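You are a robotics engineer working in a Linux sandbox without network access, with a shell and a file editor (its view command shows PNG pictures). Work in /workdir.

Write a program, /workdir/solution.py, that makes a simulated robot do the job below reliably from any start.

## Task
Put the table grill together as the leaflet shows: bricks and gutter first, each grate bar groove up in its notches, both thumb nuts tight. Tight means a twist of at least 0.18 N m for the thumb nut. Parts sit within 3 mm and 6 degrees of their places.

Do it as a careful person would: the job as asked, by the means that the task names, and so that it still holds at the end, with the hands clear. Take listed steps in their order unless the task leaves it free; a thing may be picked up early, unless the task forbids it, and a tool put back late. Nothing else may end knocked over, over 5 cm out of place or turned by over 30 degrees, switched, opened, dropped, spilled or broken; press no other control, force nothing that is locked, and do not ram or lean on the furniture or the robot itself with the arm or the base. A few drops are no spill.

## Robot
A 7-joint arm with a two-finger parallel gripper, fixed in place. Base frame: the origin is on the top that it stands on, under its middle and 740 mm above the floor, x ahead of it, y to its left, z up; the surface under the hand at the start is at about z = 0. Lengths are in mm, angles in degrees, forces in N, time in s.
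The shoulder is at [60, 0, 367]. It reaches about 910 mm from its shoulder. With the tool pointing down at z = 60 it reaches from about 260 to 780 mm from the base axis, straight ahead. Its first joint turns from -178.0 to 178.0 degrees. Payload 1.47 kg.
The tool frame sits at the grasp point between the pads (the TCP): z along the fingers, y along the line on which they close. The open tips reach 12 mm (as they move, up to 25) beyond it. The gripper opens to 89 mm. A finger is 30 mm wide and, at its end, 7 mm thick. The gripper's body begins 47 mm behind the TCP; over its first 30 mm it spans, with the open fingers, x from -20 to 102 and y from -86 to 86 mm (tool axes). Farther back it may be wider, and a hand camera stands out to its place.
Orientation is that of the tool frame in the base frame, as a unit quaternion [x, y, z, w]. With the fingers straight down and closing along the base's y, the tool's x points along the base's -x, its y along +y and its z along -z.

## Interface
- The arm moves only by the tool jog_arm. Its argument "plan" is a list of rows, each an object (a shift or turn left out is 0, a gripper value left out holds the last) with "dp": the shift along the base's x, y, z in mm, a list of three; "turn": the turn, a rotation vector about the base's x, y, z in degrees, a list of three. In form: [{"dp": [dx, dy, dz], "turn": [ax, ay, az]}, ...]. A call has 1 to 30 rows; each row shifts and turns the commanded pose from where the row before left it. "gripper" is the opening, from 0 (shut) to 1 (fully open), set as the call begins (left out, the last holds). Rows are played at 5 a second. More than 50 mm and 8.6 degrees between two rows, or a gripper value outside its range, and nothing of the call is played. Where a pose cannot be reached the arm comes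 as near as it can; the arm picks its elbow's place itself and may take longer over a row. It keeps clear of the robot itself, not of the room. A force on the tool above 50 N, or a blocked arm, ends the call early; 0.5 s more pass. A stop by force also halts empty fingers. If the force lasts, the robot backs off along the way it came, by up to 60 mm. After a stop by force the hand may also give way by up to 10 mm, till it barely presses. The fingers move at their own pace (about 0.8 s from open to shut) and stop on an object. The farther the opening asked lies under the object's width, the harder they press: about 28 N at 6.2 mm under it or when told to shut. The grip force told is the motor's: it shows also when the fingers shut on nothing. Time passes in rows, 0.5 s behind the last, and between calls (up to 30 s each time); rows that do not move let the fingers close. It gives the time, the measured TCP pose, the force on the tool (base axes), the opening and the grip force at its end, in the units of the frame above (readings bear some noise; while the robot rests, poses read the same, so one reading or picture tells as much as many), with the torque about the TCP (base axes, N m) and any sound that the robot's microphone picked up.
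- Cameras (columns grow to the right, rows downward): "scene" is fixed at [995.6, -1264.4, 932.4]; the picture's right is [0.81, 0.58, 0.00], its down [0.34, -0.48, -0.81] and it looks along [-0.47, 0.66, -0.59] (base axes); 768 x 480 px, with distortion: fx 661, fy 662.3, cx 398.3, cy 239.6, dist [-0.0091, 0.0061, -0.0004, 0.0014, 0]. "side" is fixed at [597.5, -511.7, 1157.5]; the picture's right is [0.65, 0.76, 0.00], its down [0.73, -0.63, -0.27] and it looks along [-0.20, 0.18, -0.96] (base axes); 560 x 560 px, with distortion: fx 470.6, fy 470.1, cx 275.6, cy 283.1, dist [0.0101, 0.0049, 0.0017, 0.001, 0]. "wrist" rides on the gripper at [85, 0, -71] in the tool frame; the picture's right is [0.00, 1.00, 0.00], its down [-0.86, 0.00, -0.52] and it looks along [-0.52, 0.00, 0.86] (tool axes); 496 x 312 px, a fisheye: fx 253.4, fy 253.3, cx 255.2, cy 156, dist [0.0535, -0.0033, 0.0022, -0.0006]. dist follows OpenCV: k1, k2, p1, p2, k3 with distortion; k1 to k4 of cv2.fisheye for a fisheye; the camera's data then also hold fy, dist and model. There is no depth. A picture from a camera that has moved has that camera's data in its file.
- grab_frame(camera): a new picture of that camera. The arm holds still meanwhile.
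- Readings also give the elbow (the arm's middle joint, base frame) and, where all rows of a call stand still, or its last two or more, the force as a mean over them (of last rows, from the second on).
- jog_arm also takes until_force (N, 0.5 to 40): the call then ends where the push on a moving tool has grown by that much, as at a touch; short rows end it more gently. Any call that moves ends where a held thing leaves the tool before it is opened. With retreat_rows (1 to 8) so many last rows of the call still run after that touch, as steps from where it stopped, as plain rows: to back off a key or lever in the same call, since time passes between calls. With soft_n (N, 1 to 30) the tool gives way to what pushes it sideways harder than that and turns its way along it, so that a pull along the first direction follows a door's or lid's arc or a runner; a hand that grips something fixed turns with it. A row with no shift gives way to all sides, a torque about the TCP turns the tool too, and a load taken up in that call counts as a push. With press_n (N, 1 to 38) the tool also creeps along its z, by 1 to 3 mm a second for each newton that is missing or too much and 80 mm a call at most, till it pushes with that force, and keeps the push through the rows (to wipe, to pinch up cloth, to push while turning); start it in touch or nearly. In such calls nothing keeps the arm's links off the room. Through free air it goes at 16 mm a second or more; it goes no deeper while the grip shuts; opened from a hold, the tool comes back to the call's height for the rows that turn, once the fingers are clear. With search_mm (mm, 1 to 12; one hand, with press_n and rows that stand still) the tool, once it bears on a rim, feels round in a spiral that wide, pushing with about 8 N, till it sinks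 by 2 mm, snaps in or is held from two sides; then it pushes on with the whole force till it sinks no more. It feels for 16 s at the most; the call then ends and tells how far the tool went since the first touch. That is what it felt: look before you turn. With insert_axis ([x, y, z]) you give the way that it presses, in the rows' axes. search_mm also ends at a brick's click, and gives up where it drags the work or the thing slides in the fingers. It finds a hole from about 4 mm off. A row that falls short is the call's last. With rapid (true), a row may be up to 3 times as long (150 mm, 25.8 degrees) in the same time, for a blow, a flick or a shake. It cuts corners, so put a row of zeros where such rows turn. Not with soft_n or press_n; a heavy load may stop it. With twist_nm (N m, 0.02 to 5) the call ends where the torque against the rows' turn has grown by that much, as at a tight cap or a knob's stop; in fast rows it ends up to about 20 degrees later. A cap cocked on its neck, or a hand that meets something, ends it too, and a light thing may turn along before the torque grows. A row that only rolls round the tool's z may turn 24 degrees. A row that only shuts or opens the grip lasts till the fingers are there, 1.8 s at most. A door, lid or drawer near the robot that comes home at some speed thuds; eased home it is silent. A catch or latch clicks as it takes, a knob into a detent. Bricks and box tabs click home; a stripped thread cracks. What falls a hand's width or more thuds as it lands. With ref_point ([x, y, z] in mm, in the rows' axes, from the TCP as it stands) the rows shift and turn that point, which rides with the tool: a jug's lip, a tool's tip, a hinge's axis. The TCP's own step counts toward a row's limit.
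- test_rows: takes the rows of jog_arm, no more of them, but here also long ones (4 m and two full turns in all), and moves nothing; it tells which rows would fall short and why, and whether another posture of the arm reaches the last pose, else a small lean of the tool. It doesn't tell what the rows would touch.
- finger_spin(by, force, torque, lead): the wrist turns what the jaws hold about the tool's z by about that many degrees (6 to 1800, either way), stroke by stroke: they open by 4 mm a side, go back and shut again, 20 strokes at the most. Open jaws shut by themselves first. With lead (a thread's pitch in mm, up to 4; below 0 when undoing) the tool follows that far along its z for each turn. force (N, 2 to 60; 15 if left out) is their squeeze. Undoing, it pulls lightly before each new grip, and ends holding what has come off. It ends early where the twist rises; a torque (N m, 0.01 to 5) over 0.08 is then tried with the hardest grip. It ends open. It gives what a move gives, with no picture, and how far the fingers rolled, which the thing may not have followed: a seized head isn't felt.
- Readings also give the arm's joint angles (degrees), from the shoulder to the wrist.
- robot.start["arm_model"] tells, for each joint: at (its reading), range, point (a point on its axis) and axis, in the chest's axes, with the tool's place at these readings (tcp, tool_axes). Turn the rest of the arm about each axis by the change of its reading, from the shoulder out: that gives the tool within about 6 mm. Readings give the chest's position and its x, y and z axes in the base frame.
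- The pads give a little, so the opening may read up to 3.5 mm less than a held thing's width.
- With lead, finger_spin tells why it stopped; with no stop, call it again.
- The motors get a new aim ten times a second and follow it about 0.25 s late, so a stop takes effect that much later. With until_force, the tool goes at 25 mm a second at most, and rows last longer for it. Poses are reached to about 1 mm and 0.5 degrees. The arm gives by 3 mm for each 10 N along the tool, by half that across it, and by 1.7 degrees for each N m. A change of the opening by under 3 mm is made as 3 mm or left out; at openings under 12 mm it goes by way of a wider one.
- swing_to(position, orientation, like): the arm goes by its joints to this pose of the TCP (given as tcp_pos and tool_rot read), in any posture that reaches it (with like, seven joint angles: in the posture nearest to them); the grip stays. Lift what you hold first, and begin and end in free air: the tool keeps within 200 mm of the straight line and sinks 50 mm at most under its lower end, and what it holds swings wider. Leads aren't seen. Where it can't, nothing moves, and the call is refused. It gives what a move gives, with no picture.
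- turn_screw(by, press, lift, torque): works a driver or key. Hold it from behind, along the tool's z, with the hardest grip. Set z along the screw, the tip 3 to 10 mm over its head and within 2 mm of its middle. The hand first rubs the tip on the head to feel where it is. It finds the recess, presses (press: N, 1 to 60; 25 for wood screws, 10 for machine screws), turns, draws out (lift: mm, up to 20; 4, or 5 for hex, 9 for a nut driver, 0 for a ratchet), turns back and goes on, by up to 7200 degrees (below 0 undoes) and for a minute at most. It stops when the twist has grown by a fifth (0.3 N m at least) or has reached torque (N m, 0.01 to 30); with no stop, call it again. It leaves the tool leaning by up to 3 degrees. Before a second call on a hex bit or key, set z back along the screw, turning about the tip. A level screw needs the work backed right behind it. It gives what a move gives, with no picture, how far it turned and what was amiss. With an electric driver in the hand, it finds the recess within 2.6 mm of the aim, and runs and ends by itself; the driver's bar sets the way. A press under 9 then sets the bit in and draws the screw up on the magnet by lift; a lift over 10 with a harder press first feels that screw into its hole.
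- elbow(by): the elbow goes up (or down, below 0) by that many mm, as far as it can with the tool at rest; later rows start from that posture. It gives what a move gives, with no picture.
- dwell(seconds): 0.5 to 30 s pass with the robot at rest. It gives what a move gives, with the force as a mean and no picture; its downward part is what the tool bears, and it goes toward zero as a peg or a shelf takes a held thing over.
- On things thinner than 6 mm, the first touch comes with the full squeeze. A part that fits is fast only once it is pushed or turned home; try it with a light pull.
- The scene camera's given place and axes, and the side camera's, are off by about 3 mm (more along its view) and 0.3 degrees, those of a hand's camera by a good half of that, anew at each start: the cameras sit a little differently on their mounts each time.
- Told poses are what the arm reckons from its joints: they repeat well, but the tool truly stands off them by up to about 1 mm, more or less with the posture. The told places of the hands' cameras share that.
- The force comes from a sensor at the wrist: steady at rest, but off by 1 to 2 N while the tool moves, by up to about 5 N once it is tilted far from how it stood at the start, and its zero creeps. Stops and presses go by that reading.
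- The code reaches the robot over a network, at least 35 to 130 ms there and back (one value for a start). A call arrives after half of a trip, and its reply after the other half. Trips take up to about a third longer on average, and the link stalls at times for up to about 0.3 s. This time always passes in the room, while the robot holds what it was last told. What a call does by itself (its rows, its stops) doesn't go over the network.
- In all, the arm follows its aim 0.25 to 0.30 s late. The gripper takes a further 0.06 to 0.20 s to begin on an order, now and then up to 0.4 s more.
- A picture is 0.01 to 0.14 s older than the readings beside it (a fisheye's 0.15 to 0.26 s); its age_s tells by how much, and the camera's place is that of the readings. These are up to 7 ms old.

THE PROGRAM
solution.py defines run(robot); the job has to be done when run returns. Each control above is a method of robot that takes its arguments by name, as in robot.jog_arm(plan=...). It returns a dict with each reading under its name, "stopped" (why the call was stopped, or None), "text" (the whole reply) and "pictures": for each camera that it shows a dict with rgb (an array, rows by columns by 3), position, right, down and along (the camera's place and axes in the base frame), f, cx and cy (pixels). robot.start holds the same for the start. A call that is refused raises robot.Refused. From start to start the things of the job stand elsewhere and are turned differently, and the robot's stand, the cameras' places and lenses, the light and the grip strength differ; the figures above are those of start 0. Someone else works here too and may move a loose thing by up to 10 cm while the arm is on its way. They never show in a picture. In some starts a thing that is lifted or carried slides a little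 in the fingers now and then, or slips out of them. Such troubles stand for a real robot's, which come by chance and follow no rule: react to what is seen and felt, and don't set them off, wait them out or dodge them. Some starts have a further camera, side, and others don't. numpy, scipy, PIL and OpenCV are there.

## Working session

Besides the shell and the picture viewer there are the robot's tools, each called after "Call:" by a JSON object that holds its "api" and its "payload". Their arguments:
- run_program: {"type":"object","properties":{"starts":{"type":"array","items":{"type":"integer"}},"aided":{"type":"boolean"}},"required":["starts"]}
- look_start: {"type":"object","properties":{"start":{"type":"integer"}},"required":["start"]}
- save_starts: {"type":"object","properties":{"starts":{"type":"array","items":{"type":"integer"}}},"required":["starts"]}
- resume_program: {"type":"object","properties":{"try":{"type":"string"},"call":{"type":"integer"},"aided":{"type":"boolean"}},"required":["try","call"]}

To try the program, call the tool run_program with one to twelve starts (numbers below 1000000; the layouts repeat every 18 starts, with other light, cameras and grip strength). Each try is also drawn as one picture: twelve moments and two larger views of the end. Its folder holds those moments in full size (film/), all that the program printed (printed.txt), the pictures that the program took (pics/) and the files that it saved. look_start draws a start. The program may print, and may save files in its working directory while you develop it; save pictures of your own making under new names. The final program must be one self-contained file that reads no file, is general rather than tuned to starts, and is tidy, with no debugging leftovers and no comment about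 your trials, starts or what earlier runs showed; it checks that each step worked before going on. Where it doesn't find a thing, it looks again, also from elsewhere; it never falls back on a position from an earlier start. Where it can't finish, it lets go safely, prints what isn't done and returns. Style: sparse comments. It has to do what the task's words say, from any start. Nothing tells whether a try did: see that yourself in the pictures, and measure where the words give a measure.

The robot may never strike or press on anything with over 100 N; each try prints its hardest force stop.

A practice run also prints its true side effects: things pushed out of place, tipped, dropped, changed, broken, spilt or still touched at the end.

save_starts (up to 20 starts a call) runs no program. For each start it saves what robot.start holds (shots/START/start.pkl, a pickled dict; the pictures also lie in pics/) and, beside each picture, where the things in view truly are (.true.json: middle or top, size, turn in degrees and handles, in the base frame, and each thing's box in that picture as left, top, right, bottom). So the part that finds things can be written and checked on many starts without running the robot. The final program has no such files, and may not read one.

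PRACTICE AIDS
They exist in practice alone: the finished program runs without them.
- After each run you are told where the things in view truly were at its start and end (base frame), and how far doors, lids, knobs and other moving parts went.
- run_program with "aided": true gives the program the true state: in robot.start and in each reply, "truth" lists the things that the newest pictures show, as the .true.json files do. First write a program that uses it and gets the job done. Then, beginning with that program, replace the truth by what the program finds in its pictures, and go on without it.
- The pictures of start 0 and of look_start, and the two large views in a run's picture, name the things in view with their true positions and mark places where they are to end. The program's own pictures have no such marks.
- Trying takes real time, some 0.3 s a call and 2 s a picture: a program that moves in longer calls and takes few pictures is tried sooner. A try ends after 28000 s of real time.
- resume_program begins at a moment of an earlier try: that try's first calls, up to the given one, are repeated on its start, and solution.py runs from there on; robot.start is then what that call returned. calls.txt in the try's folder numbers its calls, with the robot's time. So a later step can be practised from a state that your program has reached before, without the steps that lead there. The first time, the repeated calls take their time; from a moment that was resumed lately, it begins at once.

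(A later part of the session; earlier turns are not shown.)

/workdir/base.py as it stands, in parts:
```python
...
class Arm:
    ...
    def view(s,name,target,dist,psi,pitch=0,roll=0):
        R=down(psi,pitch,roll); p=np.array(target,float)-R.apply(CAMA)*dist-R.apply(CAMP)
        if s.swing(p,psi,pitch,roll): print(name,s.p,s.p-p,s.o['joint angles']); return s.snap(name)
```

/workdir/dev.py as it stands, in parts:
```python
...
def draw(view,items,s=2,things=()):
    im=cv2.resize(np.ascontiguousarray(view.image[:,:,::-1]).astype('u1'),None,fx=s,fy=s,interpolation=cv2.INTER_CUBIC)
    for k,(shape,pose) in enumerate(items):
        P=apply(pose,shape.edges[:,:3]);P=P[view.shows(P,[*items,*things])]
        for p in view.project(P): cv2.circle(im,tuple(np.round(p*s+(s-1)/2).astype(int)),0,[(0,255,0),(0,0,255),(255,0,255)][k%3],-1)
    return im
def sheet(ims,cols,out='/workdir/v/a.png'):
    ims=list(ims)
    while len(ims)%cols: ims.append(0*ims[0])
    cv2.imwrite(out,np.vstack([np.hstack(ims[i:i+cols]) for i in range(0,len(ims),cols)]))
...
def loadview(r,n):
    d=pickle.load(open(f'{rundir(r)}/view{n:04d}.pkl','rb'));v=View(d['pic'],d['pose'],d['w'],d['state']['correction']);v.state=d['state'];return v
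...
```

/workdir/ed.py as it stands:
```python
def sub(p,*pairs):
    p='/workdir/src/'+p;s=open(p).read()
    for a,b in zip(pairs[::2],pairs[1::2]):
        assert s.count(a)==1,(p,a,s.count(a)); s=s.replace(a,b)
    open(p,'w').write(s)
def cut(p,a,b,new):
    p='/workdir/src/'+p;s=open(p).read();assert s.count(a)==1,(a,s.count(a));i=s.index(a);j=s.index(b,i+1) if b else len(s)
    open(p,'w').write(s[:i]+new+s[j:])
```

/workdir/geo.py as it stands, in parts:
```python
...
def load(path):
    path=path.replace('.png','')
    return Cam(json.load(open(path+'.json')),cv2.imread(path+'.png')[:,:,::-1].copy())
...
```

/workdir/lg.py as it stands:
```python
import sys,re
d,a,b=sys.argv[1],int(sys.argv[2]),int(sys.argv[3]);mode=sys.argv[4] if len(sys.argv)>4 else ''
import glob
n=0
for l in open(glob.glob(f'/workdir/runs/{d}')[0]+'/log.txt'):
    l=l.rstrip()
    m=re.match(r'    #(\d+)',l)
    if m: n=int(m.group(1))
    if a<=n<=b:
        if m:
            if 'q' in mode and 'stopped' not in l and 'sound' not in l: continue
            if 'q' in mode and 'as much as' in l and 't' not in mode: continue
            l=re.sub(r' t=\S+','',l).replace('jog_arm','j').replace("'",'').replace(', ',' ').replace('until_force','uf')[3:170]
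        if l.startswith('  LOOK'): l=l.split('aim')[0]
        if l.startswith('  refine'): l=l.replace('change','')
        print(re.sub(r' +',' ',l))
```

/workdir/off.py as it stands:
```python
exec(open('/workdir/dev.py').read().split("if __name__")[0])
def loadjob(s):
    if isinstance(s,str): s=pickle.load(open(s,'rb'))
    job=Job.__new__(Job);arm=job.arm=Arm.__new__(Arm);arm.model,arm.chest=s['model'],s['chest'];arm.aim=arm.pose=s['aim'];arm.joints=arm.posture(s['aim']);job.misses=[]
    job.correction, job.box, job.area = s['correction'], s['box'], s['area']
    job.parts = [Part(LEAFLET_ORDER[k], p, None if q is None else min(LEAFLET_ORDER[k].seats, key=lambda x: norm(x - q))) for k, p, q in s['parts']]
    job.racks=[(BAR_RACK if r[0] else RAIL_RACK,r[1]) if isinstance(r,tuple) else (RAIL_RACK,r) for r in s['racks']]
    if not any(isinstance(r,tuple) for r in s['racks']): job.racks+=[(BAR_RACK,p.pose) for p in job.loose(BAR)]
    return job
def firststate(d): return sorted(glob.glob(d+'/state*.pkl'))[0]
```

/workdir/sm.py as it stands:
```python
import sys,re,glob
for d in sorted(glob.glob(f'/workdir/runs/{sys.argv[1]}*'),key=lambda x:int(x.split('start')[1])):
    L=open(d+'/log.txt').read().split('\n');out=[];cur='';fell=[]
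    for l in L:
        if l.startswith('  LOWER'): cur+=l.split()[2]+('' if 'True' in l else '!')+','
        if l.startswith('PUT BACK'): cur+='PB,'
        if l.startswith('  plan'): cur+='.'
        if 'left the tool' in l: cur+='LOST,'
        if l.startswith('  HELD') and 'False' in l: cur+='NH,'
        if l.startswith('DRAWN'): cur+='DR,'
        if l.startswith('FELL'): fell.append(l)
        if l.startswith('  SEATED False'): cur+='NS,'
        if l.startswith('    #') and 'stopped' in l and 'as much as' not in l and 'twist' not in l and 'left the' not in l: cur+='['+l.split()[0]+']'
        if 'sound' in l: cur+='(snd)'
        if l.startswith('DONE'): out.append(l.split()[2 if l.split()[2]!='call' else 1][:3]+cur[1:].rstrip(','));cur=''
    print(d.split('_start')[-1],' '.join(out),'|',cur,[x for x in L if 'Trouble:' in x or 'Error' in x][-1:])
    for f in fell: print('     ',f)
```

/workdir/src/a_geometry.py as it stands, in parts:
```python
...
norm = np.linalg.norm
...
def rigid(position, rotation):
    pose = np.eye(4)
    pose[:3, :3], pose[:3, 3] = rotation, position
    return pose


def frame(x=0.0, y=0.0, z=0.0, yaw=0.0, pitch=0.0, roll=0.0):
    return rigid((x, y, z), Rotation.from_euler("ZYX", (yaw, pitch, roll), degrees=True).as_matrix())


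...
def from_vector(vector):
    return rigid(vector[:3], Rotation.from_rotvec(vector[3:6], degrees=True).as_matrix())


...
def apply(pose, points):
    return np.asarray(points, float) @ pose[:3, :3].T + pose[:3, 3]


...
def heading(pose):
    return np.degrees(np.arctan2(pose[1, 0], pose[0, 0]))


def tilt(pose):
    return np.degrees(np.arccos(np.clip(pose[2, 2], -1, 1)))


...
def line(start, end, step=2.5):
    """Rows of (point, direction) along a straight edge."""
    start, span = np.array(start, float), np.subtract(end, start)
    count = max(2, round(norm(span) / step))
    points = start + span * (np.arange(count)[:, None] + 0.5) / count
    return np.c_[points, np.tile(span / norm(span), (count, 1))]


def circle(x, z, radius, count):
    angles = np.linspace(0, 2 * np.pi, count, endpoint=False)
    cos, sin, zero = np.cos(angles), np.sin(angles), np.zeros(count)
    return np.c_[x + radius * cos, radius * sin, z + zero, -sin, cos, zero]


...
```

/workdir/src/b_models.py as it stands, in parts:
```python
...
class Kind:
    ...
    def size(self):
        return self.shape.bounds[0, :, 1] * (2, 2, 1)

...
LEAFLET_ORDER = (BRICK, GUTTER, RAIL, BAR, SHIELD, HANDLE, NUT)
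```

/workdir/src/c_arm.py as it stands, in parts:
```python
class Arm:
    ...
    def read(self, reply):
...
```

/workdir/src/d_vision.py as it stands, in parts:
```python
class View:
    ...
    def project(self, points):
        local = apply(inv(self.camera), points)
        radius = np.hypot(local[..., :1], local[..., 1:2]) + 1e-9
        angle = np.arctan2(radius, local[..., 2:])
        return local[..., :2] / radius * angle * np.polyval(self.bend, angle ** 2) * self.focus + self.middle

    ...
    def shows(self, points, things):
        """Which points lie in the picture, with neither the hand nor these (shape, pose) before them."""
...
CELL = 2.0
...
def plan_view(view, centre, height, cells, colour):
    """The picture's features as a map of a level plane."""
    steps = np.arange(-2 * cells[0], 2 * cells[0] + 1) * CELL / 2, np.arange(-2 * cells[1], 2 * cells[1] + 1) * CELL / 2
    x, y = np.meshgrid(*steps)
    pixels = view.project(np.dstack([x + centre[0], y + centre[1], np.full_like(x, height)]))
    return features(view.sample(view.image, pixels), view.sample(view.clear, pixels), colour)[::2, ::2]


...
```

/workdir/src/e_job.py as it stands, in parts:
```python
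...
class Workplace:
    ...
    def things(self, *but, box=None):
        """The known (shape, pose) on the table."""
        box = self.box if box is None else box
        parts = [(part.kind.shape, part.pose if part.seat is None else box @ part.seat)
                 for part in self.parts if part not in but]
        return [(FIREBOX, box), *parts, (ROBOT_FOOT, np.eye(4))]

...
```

```bash
cd /workdir && python sm.py 028; python lg.py 028_start31 50 70; python lg.py 028_start33 92 110
```

```text
30  | ...DR,...NH,............. []
31 fir1 | .LOST, []
32  | ...NH,...NH, []
33 fir1 fir1 fir1 | .LOST, []
36 fir1 | ..NH,..NH,..NH, []
37 fir5 fir1 fir2 gut1 | .......NH,.NH, []
 #51 j 3 {gripper: 0.7432432432432433} p=[253.5 -320.9 191.2] w=66.5/0.0 F=[0.2 0.0 -0.2] M=[0.0 0.03 0.0]
 #52 swing_to 0 {} p=[486.0 -389.7 191.2] w=66.5/0.0 F=[0.3 -0.2 -0.4] M=[0.03 0.05 0.0]
 #53 j 2 {} p=[486.2 -389.5 191.2] w=66.5/0.0 F=[0.2 -0.2 -0.4] M=[0.03 0.03 0.0]
 LOOK 54 
 search firebrick [1.72]
 refine firebrick share 0.97 [-0.34 0.3 -0. -0. -0. 0.15] at [ 486.06 -389.65 -0. ] 174.29
 #55 j 26 {uf: 8} p=[485.4 -389.1 66.8] w=66.5/0.0 F=[0.2 -0.1 -0.4] M=[0.01 0.04 0.0]
 #56 j 2 {} p=[485.3 -389.0 67.1] w=66.5/0.0 F=[0.1 -0.1 -0.4] M=[0.01 0.03 0.0]
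 LOOK 57 
 refine firebrick share 0.86 [-0.3 -0.36 -0. 0. -0. -0.03] at [ 486.39 -389.32 -0. ] 174.26
 THERE firebrick True
 #58 j 10 {uf: 5} p=[485.6 -388.9 36.9] w=66.5/0.0 F=[0.3 0.1 -0.3] M=[-0.02 0.05 0.0]
 #59 j 3 {gripper: 0.0} p=[485.7 -388.9 37.1] w=53.9/25.8 F=[0.4 -0.4 -0.2] M=[0.01 -0.01 -0.02]
 #60 j 3 {} p=[486.2 -389.7 61.1] w=24.8/2.3 F=[0.4 -0.4 -0.3] M=[0.04 0.05 0.01] stopped in row 3: the held thing left the tool; the commanded pose is
Traceback (most recent call last):
 File "solution.py", line 1281, in run
 return collect(job, count, np.random.default_rng(seed))
 File "solution.py", line 1260, in collect
 if SKIP[0] > 0: SKIP[0] -= 1; job.install(kind, seat); continue
 ~~~~~~~~~~~^^^^^^^^^^^^
 File "solution.py", line 1174, in g
 r = f(*a, **k)
 File "solution.py", line 1145, in install
 if self.carry(part, plan) and self.is_seated(part, plan.goal):
 ~~~~~~~~~~^^^^^^^^^^^^
 File "solution.py", line 1132, in carry
 if not self.pick(part, plan.grip) or not self.insert(part, plan.goal):
 ~~~~~~~~~^^^^^^^^^^^^^^^^^
 File "solution.py", line 1174, in g
 r = f(*a, **k)
 File "solution.py", line 993, in pick
 taken = arm.move(raised(tool, 40), step=5, until_force=9) if fallen else arm.move(raised(tool, 24), step=8)
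 ~~~~~~~~^^^^^^^^^^^^^^^^^^^^^^^^^^
 File "solution.py", line 459, in move
 self.read(self.robot.jog_arm(plan=rows[first:first + 30], **options))
 ~~~~~~~~~^^^^^^^^^^^^^^^^^^^^^^^^^^^^^^^^^^^^^^^^^^^^^^^^^^^^^^^^^^^^
 File "solution.py", line 412, in read
 raise Lost("a part slipped out of the fingers")
<run_path>.Lost: a part slipped out of the fingers

 #92 j 2 {} p=[236.6 -266.4 192.3] w=61.6/0.0 F=[-0.4 0.4 0.2] M=[-0.05 -0.07 0.01]
 LOOK 93 
 refine firebrick share 0.98 [ 0.96 0.17 -0.22 0. -0.08 -0.04] at [ 237.35 -266.12 29.33] -91.43
 SEATED True
DONE firebrick call 93 real 152
 plan fat gutter grip 3 take psi 2 give psi -91
 #94 j 3 {gripper: 0.14076576576576577} p=[236.6 -266.4 192.3] w=12.0/0.1 F=[-0.4 0.4 0.2] M=[-0.05 -0.08 0.02]
 #95 swing_to 0 {} p=[383.3 63.6 188.6] w=12.0/0.1 F=[0.1 -0.3 0.2] M=[0.04 0.0 0.02]
 #96 j 2 {} p=[383.6 63.3 188.6] w=12.0/0.1 F=[0.0 -0.5 0.1] M=[0.07 0.0 0.03]
 LOOK 97 
 search fat gutter [1.56]
 refine fat gutter share 0.96 [ 0.1 -0.34 -0. 0. -0. -0.02] at [345.11 48.97 -0. ] 1.61
 slide 1.00
 refine fat gutter share 0.96 [-0.97 -0. -0. 0. -0. 0. ] at [345.14 48.97 -0. ] 1.61
 #98 j 27 {uf: 8} p=[345.5 60.9 64.4] w=12.0/0.0 F=[0.0 0.2 0.3] M=[-0.01 -0.01 0.03]
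 #99 j 2 {} p=[345.6 60.8 64.6] w=12.0/0.1 F=[-0.2 0.1 0.4] M=[0.0 -0.04 0.02]
 LOOK 100 
 refine fat gutter share 0.87 [ 0.01 -0.16 -0. 0. 0. 0.01] at [345.15 48.81 -0. ] 1.62
 THERE fat gutter True
 #101 j 10 {uf: 5} p=[345.3 60.4 34.4] w=12.0/0.2 F=[0.1 -0.3 0.0] M=[0.05 0.01 0.02]
 #102 j 3 {gripper: 0.0} p=[345.4 60.6 34.8] w=2.8/24.9 F=[-1.0 0.0 0.2] M=[0.0 -0.33 0.03]
 #103 j 3 {} p=[344.7 60.6 58.4] w=2.8/25.3 F=[0.1 0.0 -0.7] M=[0.02 0.0 0.02]
 #104 j 5 {} p=[344.3 61.2 182.2] w=0.0/21.4 F=[0.1 -0.5 0.3] M=[0.08 0.04 0.04] stopped in row 5: the held thing left the tool; the commanded pose is
Traceback (most recent call last):
 File "solution.py", line 1281, in run
 return collect(job, count, np.random.default_rng(seed))
 File "solution.py", line 1260, in collect
 if SKIP[0] > 0: SKIP[0] -= 1; job.install(kind, seat); continue
 ~~~~~~~~~~~^^^^^^^^^^^^
 File "solution.py", line 1174, in g
 r = f(*a, **k)
 File "solution.py", line 1145, in install
 if self.carry(part, plan) and self.is_seated(part, plan.goal):
 ~~~~~~~~~~^^^^^^^^^^^^
 File "solution.py", line 1132, in carry
 if not self.pick(part, plan.grip) or not self.insert(part, plan.goal):
 ~~~~~~~~~^^^^^^^^^^^^^^^^^
 File "solution.py", line 1174, in g
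 r = f(*a, **k)
 File "solution.py", line 1000, in pick
 arm.move(high)
 ~~~~~~~~^^^^^^
 File "solution.py", line 459, in move
 self.read(self.robot.jog_arm(plan=rows[first:first + 30], **options))
 ~~~~~~~~~^^^^^^^^^^^^^^^^^^^^^^^^^^^^^^^^^^^^^^^^^^^^^^^^^^^^^^^^^^^^
 File "solution.py", line 412, in read
 raise Lost("a part slipped out of the fingers")
<run_path>.Lost: a part slipped out of the fingers
```

```bash
cd /workdir && cat > dd.py <<'E'
exec(open('/workdir/off.py').read())
def drops(pat='028*'):
    out=[]
    for f in sorted(glob.glob(f'/workdir/runs/{pat}/drop*.pkl')):
        d=pickle.load(open(f,'rb'));d['dir']=f.rsplit('/',1)[0];d['name']=d['dir'][-2:]+'_'+f[-8:-4];d['kind']=LEAFLET_ORDER[d['kind']];out.append(d)
    return out
if __name__=='__main__':
    D=drops()
    for i,d in enumerate(D):
        T=[t for t in d['truth'] or () if d['kind'].name.split()[-1] in t['name']]
        T.sort(key=lambda t:norm(np.array(t['centre'][:2])-d['fell'][:2,3]))
        print(i,d['name'],d['kind'].name,d['fell'][:3,3].round(),round(heading(d['fell'])),d['views'],[(t['centre'],t['size'],t['yaw'],t.get('tilt')) for t in T[:1]])
    print(D[0]['truth'][0])
E
python dd.py
```

```text
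0 30_0064 firebrick [ 251. -368.  156.] -81 [57, 60, 63] [([299.0, -412.0, 45.0], [74.0, 54.0, 22.0], -86.0, 11)]
1 30_0089 firebrick [ 451. -436.  156.] -151 [82, 85, 88] [([477.0, -433.0, 11.0], [74.0, 54.0, 22.0], 174.0, 0)]
2 30_0114 firebrick [ 393. -338.  165.] -143 [107, 110, 113] [([449.0, -324.0, 11.0], [74.0, 54.0, 22.0], -173.0, 0)]
3 30_0149 fat gutter [ 390. -222.  169.] -58 [142, 145, 148] [([432.0, -108.0, 38.0], [240.0, 26.0, 22.0], 178.0, 142)]
4 30_0168 notched rail [ 327. -178.  164.] 156 [167] [([305.0, -124.0, 32.0], [270.0, 6.0, 29.0], 171.0, 8)]
5 30_0205 grate bar [ 345. -565.  163.] -134 [198, 201, 204] [([411.0, -620.0, 20.0], [16.0, 190.0, 21.0], -86.0, 89)]
6 30_0230 grate bar [ 341. -569.  162.] -123 [223, 226, 229] [([352.0, -605.0, 21.0], [16.0, 190.0, 21.0], -151.0, 45)]
7 30_0255 grate bar [ 276. -405.  160.] -169 [248, 251, 254] [([290.0, -461.0, 62.0], [16.0, 190.0, 21.0], 105.0, 17)]
8 30_0280 grate bar [ 294. -437.  163.] -152 [273, 276, 279] [([287.0, -462.0, 62.0], [16.0, 190.0, 21.0], 106.0, 17)]
9 30_0305 grate bar [ 288. -435.  179.] -152 [298, 301, 304] [([286.0, -461.0, 62.0], [16.0, 190.0, 21.0], 107.0, 17)]
10 30_0330 grate bar [ 290. -509.  191.] -134 [323, 326, 329] [([286.0, -461.0, 62.0], [16.0, 190.0, 21.0], 107.0, 17)]
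11 30_0355 grate bar [ 279. -423.  191.] -16 [348, 351, 354] [([284.0, -410.0, 74.0], [16.0, 190.0, 21.0], -105.0, 61)]
12 30_0380 grate bar [ 265. -498.  205.] -33 [373, 376, 379] [([286.0, -461.0, 62.0], [16.0, 190.0, 21.0], 107.0, 17)]
13 30_0399 wind shield [321. -63. 158.] -13 [398] [([308.0, 5.0, 20.0], [220.0, 8.0, 88.0], 173.0, 112)]
14 30_0424 handle [ 452. -364.  157.] -129 [417, 420, 423] []
15 30_0443 handle [ 285. -191.  166.] -155 [442] []
16 30_0468 thumb nut [ 468. -342.  157.] 63 [461, 464, 467] []
17 30_0493 thumb nut [ 351. -257.  171.] -67 [486, 489, 492] []
18 32_0049 firebrick [ 269. -301.  158.] -94 [45, 48] [([267.0, -333.0, 48.0], [74.0, 54.0, 22.0], -129.0, 174)]
19 32_0074 firebrick [ 465. -380.  157.] -151 [67, 70, 73] [([491.0, -358.0, 11.0], [74.0, 54.0, 22.0], 165.0, 0)]
20 32_0110 fat gutter [ 400. -231.  159.] -79 [103, 106, 109] [([476.0, -114.0, 11.0], [240.0, 26.0, 22.0], 95.0, 0)]
21 32_0129 notched rail [317. -81. 159.] -12 [128] [([305.0, -97.0, 3.0], [270.0, 6.0, 29.0], 180.0, 90)]
22 36_0081 firebrick [ 463. -384.  157.] -158 [74, 77, 80] [([494.0, -364.0, 11.0], [74.0, 54.0, 22.0], 150.0, 0)]
23 36_0117 fat gutter [ 394. -239.  161.] -83 [110, 113, 116] [([406.0, -146.0, 33.0], [240.0, 26.0, 22.0], 115.0, 90)]
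24 37_0178 notched rail [ 339. -301.  158.] -83 [171, 174, 177] [([269.0, -69.0, 21.0], [270.0, 6.0, 29.0], 168.0, 0)]
25 37_0197 notched rail [ 301. -207.  164.] -55 [196] [([314.0, -149.0, 90.0], [270.0, 6.0, 29.0], 142.0, 6)]
26 37_0222 grate bar [ 349. -508.  161.] -144 [215, 218, 221] [([349.0, -639.0, 18.0], [16.0, 190.0, 21.0], -177.0, 0)]
27 37_0247 grate bar [ 335. -484.  175.] -155 [240, 243, 246] [([410.0, -527.0, 17.0], [16.0, 190.0, 21.0], -87.0, 91)]
28 37_0272 grate bar [ 355. -599.  171.] -105 [265, 268, 271] [([352.0, -630.0, 18.0], [16.0, 190.0, 21.0], -177.0, 0)]
29 37_0297 grate bar [ 328. -572.  176.] -113 [290, 293, 296] [([300.0, -628.0, 18.0], [16.0, 190.0, 21.0], -179.0, 0)]
{'name': 'grill firebox', 'centre': [267.0, -361.0, 58.0], 'size': [356.0, 226.0, 116.0], 'yaw': 101.0, 'tilt': 0, 'foot_top_z': [0.0, 116.0]}
```

```bash
cd /workdir && cat > t.py <<'E'
exec(open('/workdir/dd.py').read().split("if __name__")[0])
D=drops();ims=[]
for i in map(int,sys.argv[1:]):
    d=D[i]
    for k in range(3):
        if k<len(d['views']):
            v=loadview(d['dir'],d['views'][k]);im=draw(v,[],1)
            p=v.project(np.array([[*d['fell'][:2,3],0]]))[0];cv2.circle(im,tuple(p.astype(int)),3,(0,0,255),1)
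        else: im=0*im
        cv2.putText(im,f"{i} {d['kind'].name}",(4,16),0,0.5,(0,255,255),1);ims.append(im)
sheet(ims,3)
E
rm -f v/a.png; python t.py 0 3 4 5 7
```

```text
(no output)
```

View /workdir/v/a.png

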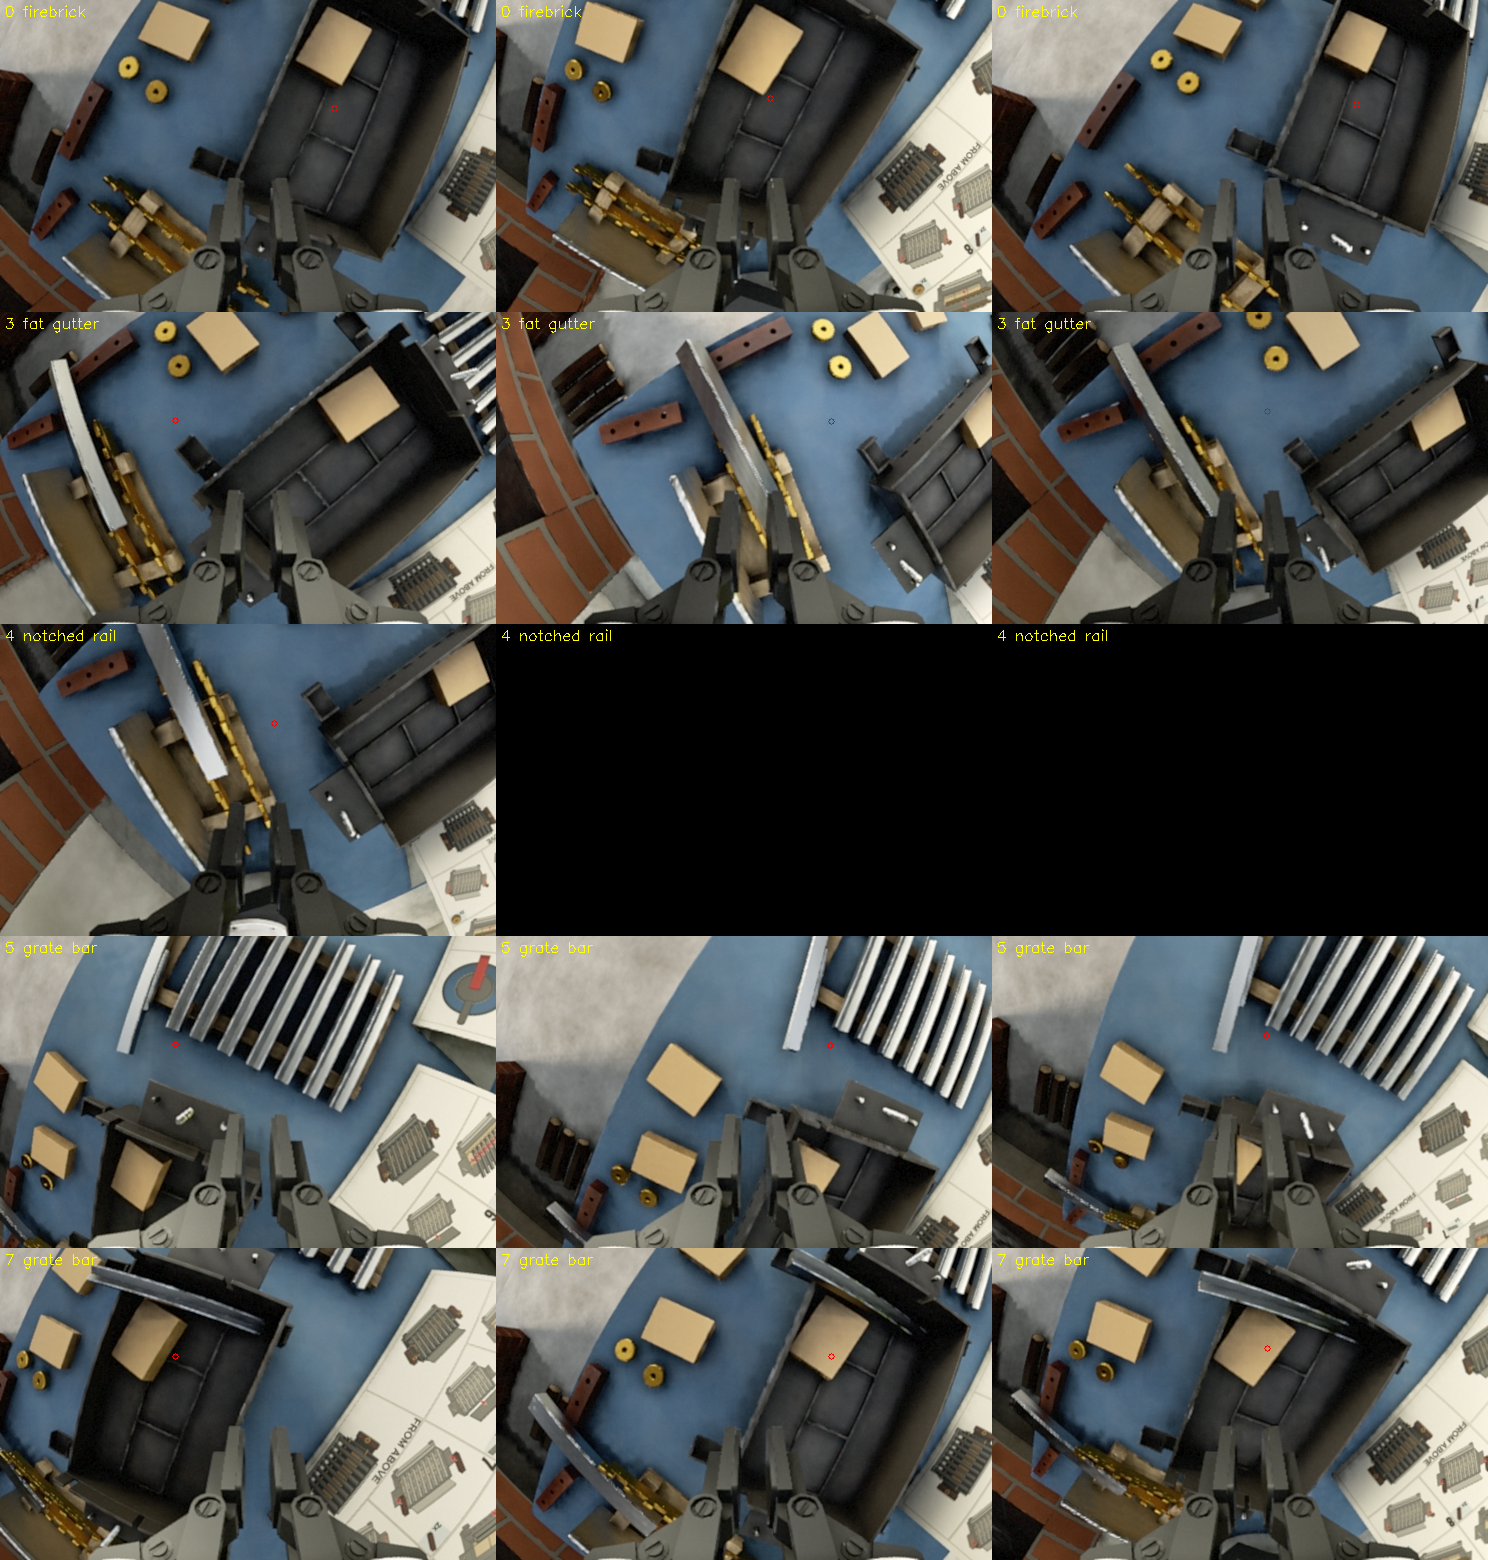

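```bash
cd /workdir && grep -h FELL runs/*/log.txt | cut -c1-260 | head -50; cat slides.py | head -30
```

```text
FELL 104 firebrick from [ 499. -281.   24.] home [ 499. -282.   -0.] ([497.0, -281.0, 11.0], 176.0, 0)
FELL 461 grate bar from [ 272. -592.  152.] home [ 273. -593.   12.] ([296.0, -592.0, 20.0], 158.0, 90)
FELL 325 grate bar from [ 295. -634.   36.] home [ 295. -634.   12.] ([294.0, -633.0, 18.0], 176.0, 0)
FELL 560 fat gutter from [337.  95.  21.] home [338.  98.  -0.] ([339.0, 96.0, 11.0], -179.0, 0)
FELL 625 grate bar from [ 519. -640.  156.] home [ 520. -639.   12.] ([520.0, -639.0, 18.0], 172.0, 0)
FELL 40 firebrick from [ 538. -467.   34.] home [ 537. -467.   -0.] ([538.0, -460.0, 11.0], 133.0, 0)
FELL 178 grate bar from [ 438. -642.   36.] home [ 437. -643.   12.] ([438.0, -642.0, 18.0], 176.0, 0)
FELL 182 notched rail from [268. -72.  58.] home [267. -73.   6.] ([268.0, -73.0, 21.0], -174.0, 0)
FELL 244 grate bar from [ 335. -667.   37.] home [ 336. -667.   12.] ([336.0, -667.0, 18.0], 180.0, 0)
FELL 333 handle from [ 562. -128.  155.] home [ 563. -128.   -0.]
FELL 1075 handle from [ 523. -121.  154.] home [519.  51.  -0.]
FELL 1120 thumb nut from [ 475. -135.  155.] home [ 475. -135.    0.]
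FELL 1281 grate bar from [ 370. -640.  146.] home [ 368. -640.   12.] ([372.0, -641.0, 18.0], 175.0, 0)
FELL 39 firebrick from [ 245. -382.  160.] home [ 455. -505.   -0.] ([244.0, -387.0, 47.0], -31.0, 3)
FELL 87 firebrick from [ 263. -371.  158.] home [ 471. -341.   -0.] ([285.0, -282.0, 51.0], 87.0, 150)
FELL 162 notched rail from [ 335. -190.  169.] home [267. -73.   6.] ([339.0, -173.0, 29.0], 147.0, 7)
FELL 863 grate bar from [ 228. -668.  136.] home [ 228. -669.   12.] ([229.0, -672.0, 18.0], -179.0, 0)
FELL 1197 grate bar from [ 158. -671.  130.] home [ 158. -670.   12.] ([174.0, -670.0, 18.0], -179.0, 0)
import sys,glob,re,numpy as np
np.set_printoptions(precision=1,suppress=True)
for d in [d for r in sys.argv[1:] for d in sorted(glob.glob(f'/workdir/runs/{r}*'))]:
    cur=[];g=None;picks=0;out=[]
    L=open(d+'/log.txt').read().split('\n')
    for i,l in enumerate(L):
        if l.startswith('  plan'): name=l[7:].split(' grip')[0];gi=l.split('grip ')[1].split()[0]
        if l.startswith('  LOOK'): cur=[];n=l.split()[1]
        if l.startswith('  TRUE in hand') and name in l:
            cur.append((np.array(re.search(r'\[(.*)\]',l).group(1).split(),float),int(l.split('tilt')[1])))
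        if l.startswith('  INHAND') and cur:
            c=min(cur,key=lambda c:abs(c[0][1])+abs(c[0][0])/3)
            if 'grasp' in l: g=c;picks+=1
            elif g is not None:
                dd=c[0]-g[0]
                if abs(dd[0])>2.2 or abs(dd[2])>1.6 or c[1]>g[1]+1:
                    res=next((x.split()[1:] for x in L[i:] if x.startswith(('  LOWER','PUT'))),'')
                    out.append(f'{name[-5:]} g{gi} n{n} dx {dd[0]:.1f} dz {dd[2]:.1f} tilt {c[1]} share {l.split()[-2]} {res}')
    print(d.split('/')[-1],picks,*out,sep='\n    ' if out else ' ')
```

```bash
cd /workdir && cat > t.py <<'E'
from ed import *
sub('a_geometry.py','''    pose = np.eye(4)
    pose[:3, :3], pose[:3, 3] = rotation, position
''','''    pose = np.tile(np.eye(4), np.shape(rotation)[:-2] + (1, 1))
    pose[..., :3, :3], pose[..., :3, 3] = rotation, position
''','rigid(vector[:3], Rotation.from_rotvec(vector[3:6], degrees=True)','rigid(vector[..., :3], Rotation.from_rotvec(vector[..., 3:], degrees=True)')
E
python t.py; cat > src/d_wfallen.py <<'E'


CORNERS = np.array(list(itertools.product((-1, 1), repeat=3)))
EDGES = np.array([pair for pair in itertools.combinations(range(8), 2) if pair[0] ^ pair[1] in (1, 2, 4)])


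class Overview:
    """A view's features cast on a level plane, without the edges that the known things explain."""

    HEIGHT, CELLS = 40, np.array([190, 190])

    def __init__(self, view, centre, kind, things):
        self.eye, self.centre, self.half = view.camera[:3, 3], centre, kind.size / 2
        self.layers = plan_view(view, centre, self.HEIGHT, self.CELLS, kind.colour)
        self.layers[..., 2] -= cv2.GaussianBlur(self.layers[..., 2], None, self.half[1:].max() * 2 / CELL)
        known = np.zeros_like(self.layers)
        for shape, pose in things:
            if shape.edges is not None:
                points = apply(pose, shape.edges[:, :3])
                seen = view.shows(points, things)
                starts, ends = (self.cast(points + k * shape.edges[:, 3:] @ pose[:3, :3].T)[seen] for k in (-1.5, 1.5))
                for start, end in zip(starts, ends):
                    twice = np.exp(2j * np.arctan2(*(end - start)[::-1]))
                    cv2.line(known, start.round().astype(int), end.round().astype(int), (twice.real, twice.imag, 0), 3)
        self.layers -= known * np.maximum((known * self.layers).sum(2, keepdims=True), 0)

    def cast(self, points):
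        rays = points - self.eye
        spots = self.eye[:2] + rays[..., :2] * (self.HEIGHT - self.eye[2]) / np.minimum(rays[..., 2:], -20)
        return ((spots - self.centre) / CELL + self.CELLS).astype(np.float32)

    def along(self, starts, ends, count):
        """The mean features along lines."""
        shares = ((np.arange(count) + 0.5) / count).astype(np.float32)
        return sum(cv2.remap(self.layers, starts + share * (ends - starts), None, cv2.INTER_LINEAR)
                   for share in shares) / count

    def support(self, poses):
        """How well the view shows the part's bounding box with its middle at each of these poses."""
        turns, middles = poses[:, :3, :3], poses[:, None, :3, 3]
        corners = self.cast(CORNERS * self.half @ turns.transpose(0, 2, 1) + middles)
        eye, faces = (self.eye - middles) @ turns, CORNERS[EDGES].sum(1) / 2
        seen = (eye * faces > self.half).any(2)
        score = 0
        for edges, count, weight in ((faces[:, 0] == 0, 8, 0.6), (faces[:, 0] != 0, 2, 0.4)):
            starts, ends = corners[:, EDGES[edges, 0]], corners[:, EDGES[edges, 1]]
            cos, sin, _ = self.along(starts, ends, count).transpose(2, 0, 1)
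            x, y = (ends - starts).transpose(2, 0, 1)
            length = np.hypot(x, y) * seen[:, edges] + 1e-3
            match = (cos * (x * x - y * y) + 2 * sin * x * y) / (x * x + y * y + 1)
            score += weight * (match * length).sum(1) / length.sum(1)
        inner = (corners + corners.reshape(-1, 2, 4, 2).mean(2).repeat(4, 1)) / 2
        return score + 0.7 * self.along(inner[:, :4], inner[:, 4:], 5)[..., 2].mean(1)


def scatter(kind, spot, count, random):
    """Random poses of the middle of a part that has fallen here."""
    half = kind.size / 2
    chance = np.array([np.exp(-size[2] / 25) for _, size in kind.lies])
    lies = np.array([lie[:3, :3].T for lie, _ in kind.lies])[random.choice(len(chance), count, p=chance / chance.sum())]
    leaning = random.random(count) < 0.6
    angles = np.c_[random.uniform(-180, 180, count), random.normal(0, 18, (count, 2)) * leaning[:, None]]
    turns = Rotation.from_euler("ZYX", angles, degrees=True).as_matrix() @ lies
    heights = np.abs(turns[:, 2]) @ half + 100 * random.random(count) ** 2
    return rigid(np.c_[spot + random.normal(0, 55, (count, 2)), heights], turns)


def discover(views, kind, spot, things):
    """Scores and poses, in any attitude, where the views show a part that has fallen about this spot; best first."""
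    def support(poses):
        scores = sum(overview.support(poses) for overview in overviews) / len(overviews)
        bottoms = poses[:, 2, 3] - np.abs(poses[:, 2, :3]) @ half
        return scores + np.minimum(bottoms + 1, 0) / 20

    def leaders(poses, scores, count):
        """The best poses that differ from one another."""
        order = np.argsort(-scores)
        axes = poses[order, :3, 0] * np.sign(poses[order, :1, 0])
        cells = np.c_[poses[order, :3, 3] / 12, axes * half[0] / 12].round()
        chosen = order[np.sort(np.unique(cells, axis=0, return_index=True)[1])[:count]]
        return poses[chosen], scores[chosen]

    overviews = [Overview(view, spot, kind, things) for view in views]
    random, half = np.random.default_rng(0), kind.size / 2
    spread = np.r_[half[0] / 8 + 2, 4, 4, np.degrees(4 / half[1:].max()), np.full(2, np.degrees(6 / half[0]))]
    batches = (scatter(kind, spot, 20000, random) for _ in range(10))
    poses, scores = map(np.concatenate, zip(*(leaders(batch, support(batch), 100) for batch in batches)))
    for count in (1000, 500, 300, 200, 150, 100, 60, 40, 30, 20, 20, 20):
        poses, _ = leaders(poses, scores, count)
        tries = 12000 // len(poses)
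        steps = random.normal(size=(len(poses), tries, 6)) * spread * np.linspace(0, 1.2, tries)[:, None]
        tried = poses[:, None] @ from_vector(steps.reshape(-1, 6)).reshape(-1, tries, 4, 4)
        scores = support(tried.reshape(-1, 4, 4)).reshape(-1, tries)
        poses, scores = tried[np.arange(len(tried)), scores.argmax(1)], scores.max(1)
    poses, scores = leaders(poses, scores, 10)
    return list(zip(scores, poses @ frame(z=-half[2])))
E
cat > t.py <<'E'
exec(open('/workdir/dd.py').read().split("if __name__")[0])
D=drops();ims=[]
def hull(view,im,kind,pose,col):
    C=apply(pose@frame(z=kind.size[2]/2),CORNERS*kind.size/2)
    for a,b in EDGES:
        P=view.project(np.linspace(C[a],C[b],12));cv2.polylines(im,[(P*16).round().astype('i4')],False,col,1,cv2.LINE_AA,4)
for i in map(int,sys.argv[1:]):
    d=D[i];V=[loadview(d['dir'],n) for n in d['views']];job=loadjob(V[0].state);kind=d['kind']
    t=time.time();F=discover(V,kind,d['fell'][:2,3],job.things())
    print(i,kind.name,'%.1fs'%(time.time()-t),[(round(float(s),2),apply(p,(0,0,kind.size[2]/2)).round().tolist(),round(heading(p)),round(tilt(p))) for s,p in F[:2]],np.array([s for s,p in F]))
    for k in range(3):
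        if k<len(V):
            im=draw(V[k],[],1);hull(V[k],im,kind,F[0][1],(0,255,0))
        else: im=0*im
        cv2.putText(im,f"{i} {d['kind'].name}",(4,16),0,0.5,(0,255,255),1);ims.append(im)
sheet(ims,3)
E
rm -f v/a.png; python t.py 0 3 5 7 11
```

```text
Traceback (most recent call last):
  File "/workdir/t.py", line 9, in <module>
    t=time.time();F=discover(V,kind,d['fell'][:2,3],job.things())
                    ~~~~~~~~^^^^^^^^^^^^^^^^^^^^^^^^^^^^^^^^^^^^^
  File "/workdir/src/d_wfallen.py", line 83, in discover
    overviews = [Overview(view, spot, kind, things) for view in views]
                 ~~~~~~~~^^^^^^^^^^^^^^^^^^^^^^^^^^
  File "/workdir/src/d_wfallen.py", line 24, in __init__
    cv2.line(known, start.round().astype(int), end.round().astype(int), (twice.real, twice.imag, 0), 3)
    ~~~~~~~~^^^^^^^^^^^^^^^^^^^^^^^^^^^^^^^^^^^^^^^^^^^^^^^^^^^^^^^^^^^^^^^^^^^^^^^^^^^^^^^^^^^^^^^^^^^
cv2.error: OpenCV(4.12.0) :-1: error: (-5:Bad argument) in function 'line'
> Overload resolution failed:
>  - Scalar value for argument 'color' is not numeric
>  - Scalar value for argument 'color' is not numeric
```

View /workdir/v/a.png

```text
The path /workdir/v/a.png does not exist. Please provide a valid path.
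```

```bash
cd /workdir && python - <<'E'
from ed import *
sub('d_wfallen.py','''                    twice = np.exp(2j * np.arctan2(*(end - start)[::-1]))
''','''                    twice = complex(np.exp(2j * np.arctan2(*(end - start)[::-1])))
''')
E
rm -f v/a.png; python t.py 0 3 5 7 11
```

```text
0 firebrick 4.3s [(1.33, [300.0, -413.0, 45.0], 95, 10), (1.24, [301.0, -412.0, 54.0], -87, 160)] [1.33 1.24 1.14 1.13 1.1  1.09 1.09 1.07 1.05 1.05]
3 fat gutter 4.1s [(0.73, [432.0, -107.0, 29.0], -4, 57), (0.72, [433.0, -108.0, 37.0], -2, 134)] [0.73 0.72 0.7  0.66 0.62 0.61 0.58 0.58 0.57 0.57]
5 grate bar 4.5s [(0.8, [415.0, -617.0, 19.0], 106, 7), (0.77, [415.0, -617.0, 17.0], 105, 85)] [0.8  0.77 0.71 0.7  0.7  0.69 0.69 0.67 0.66]
7 grate bar 5.0s [(0.55, [290.0, -462.0, 66.0], -164, 96), (0.51, [288.0, -461.0, 75.0], 14, 85)] [0.55 0.51 0.49 0.49 0.49 0.48 0.47 0.45 0.41 0.41]
11 grate bar 4.5s [(0.58, [283.0, -412.0, 74.0], 134, 70), (0.51, [283.0, -416.0, 68.0], -43, 146)] [0.58 0.51 0.49 0.48 0.47 0.45 0.44 0.42 0.4  0.39]
```

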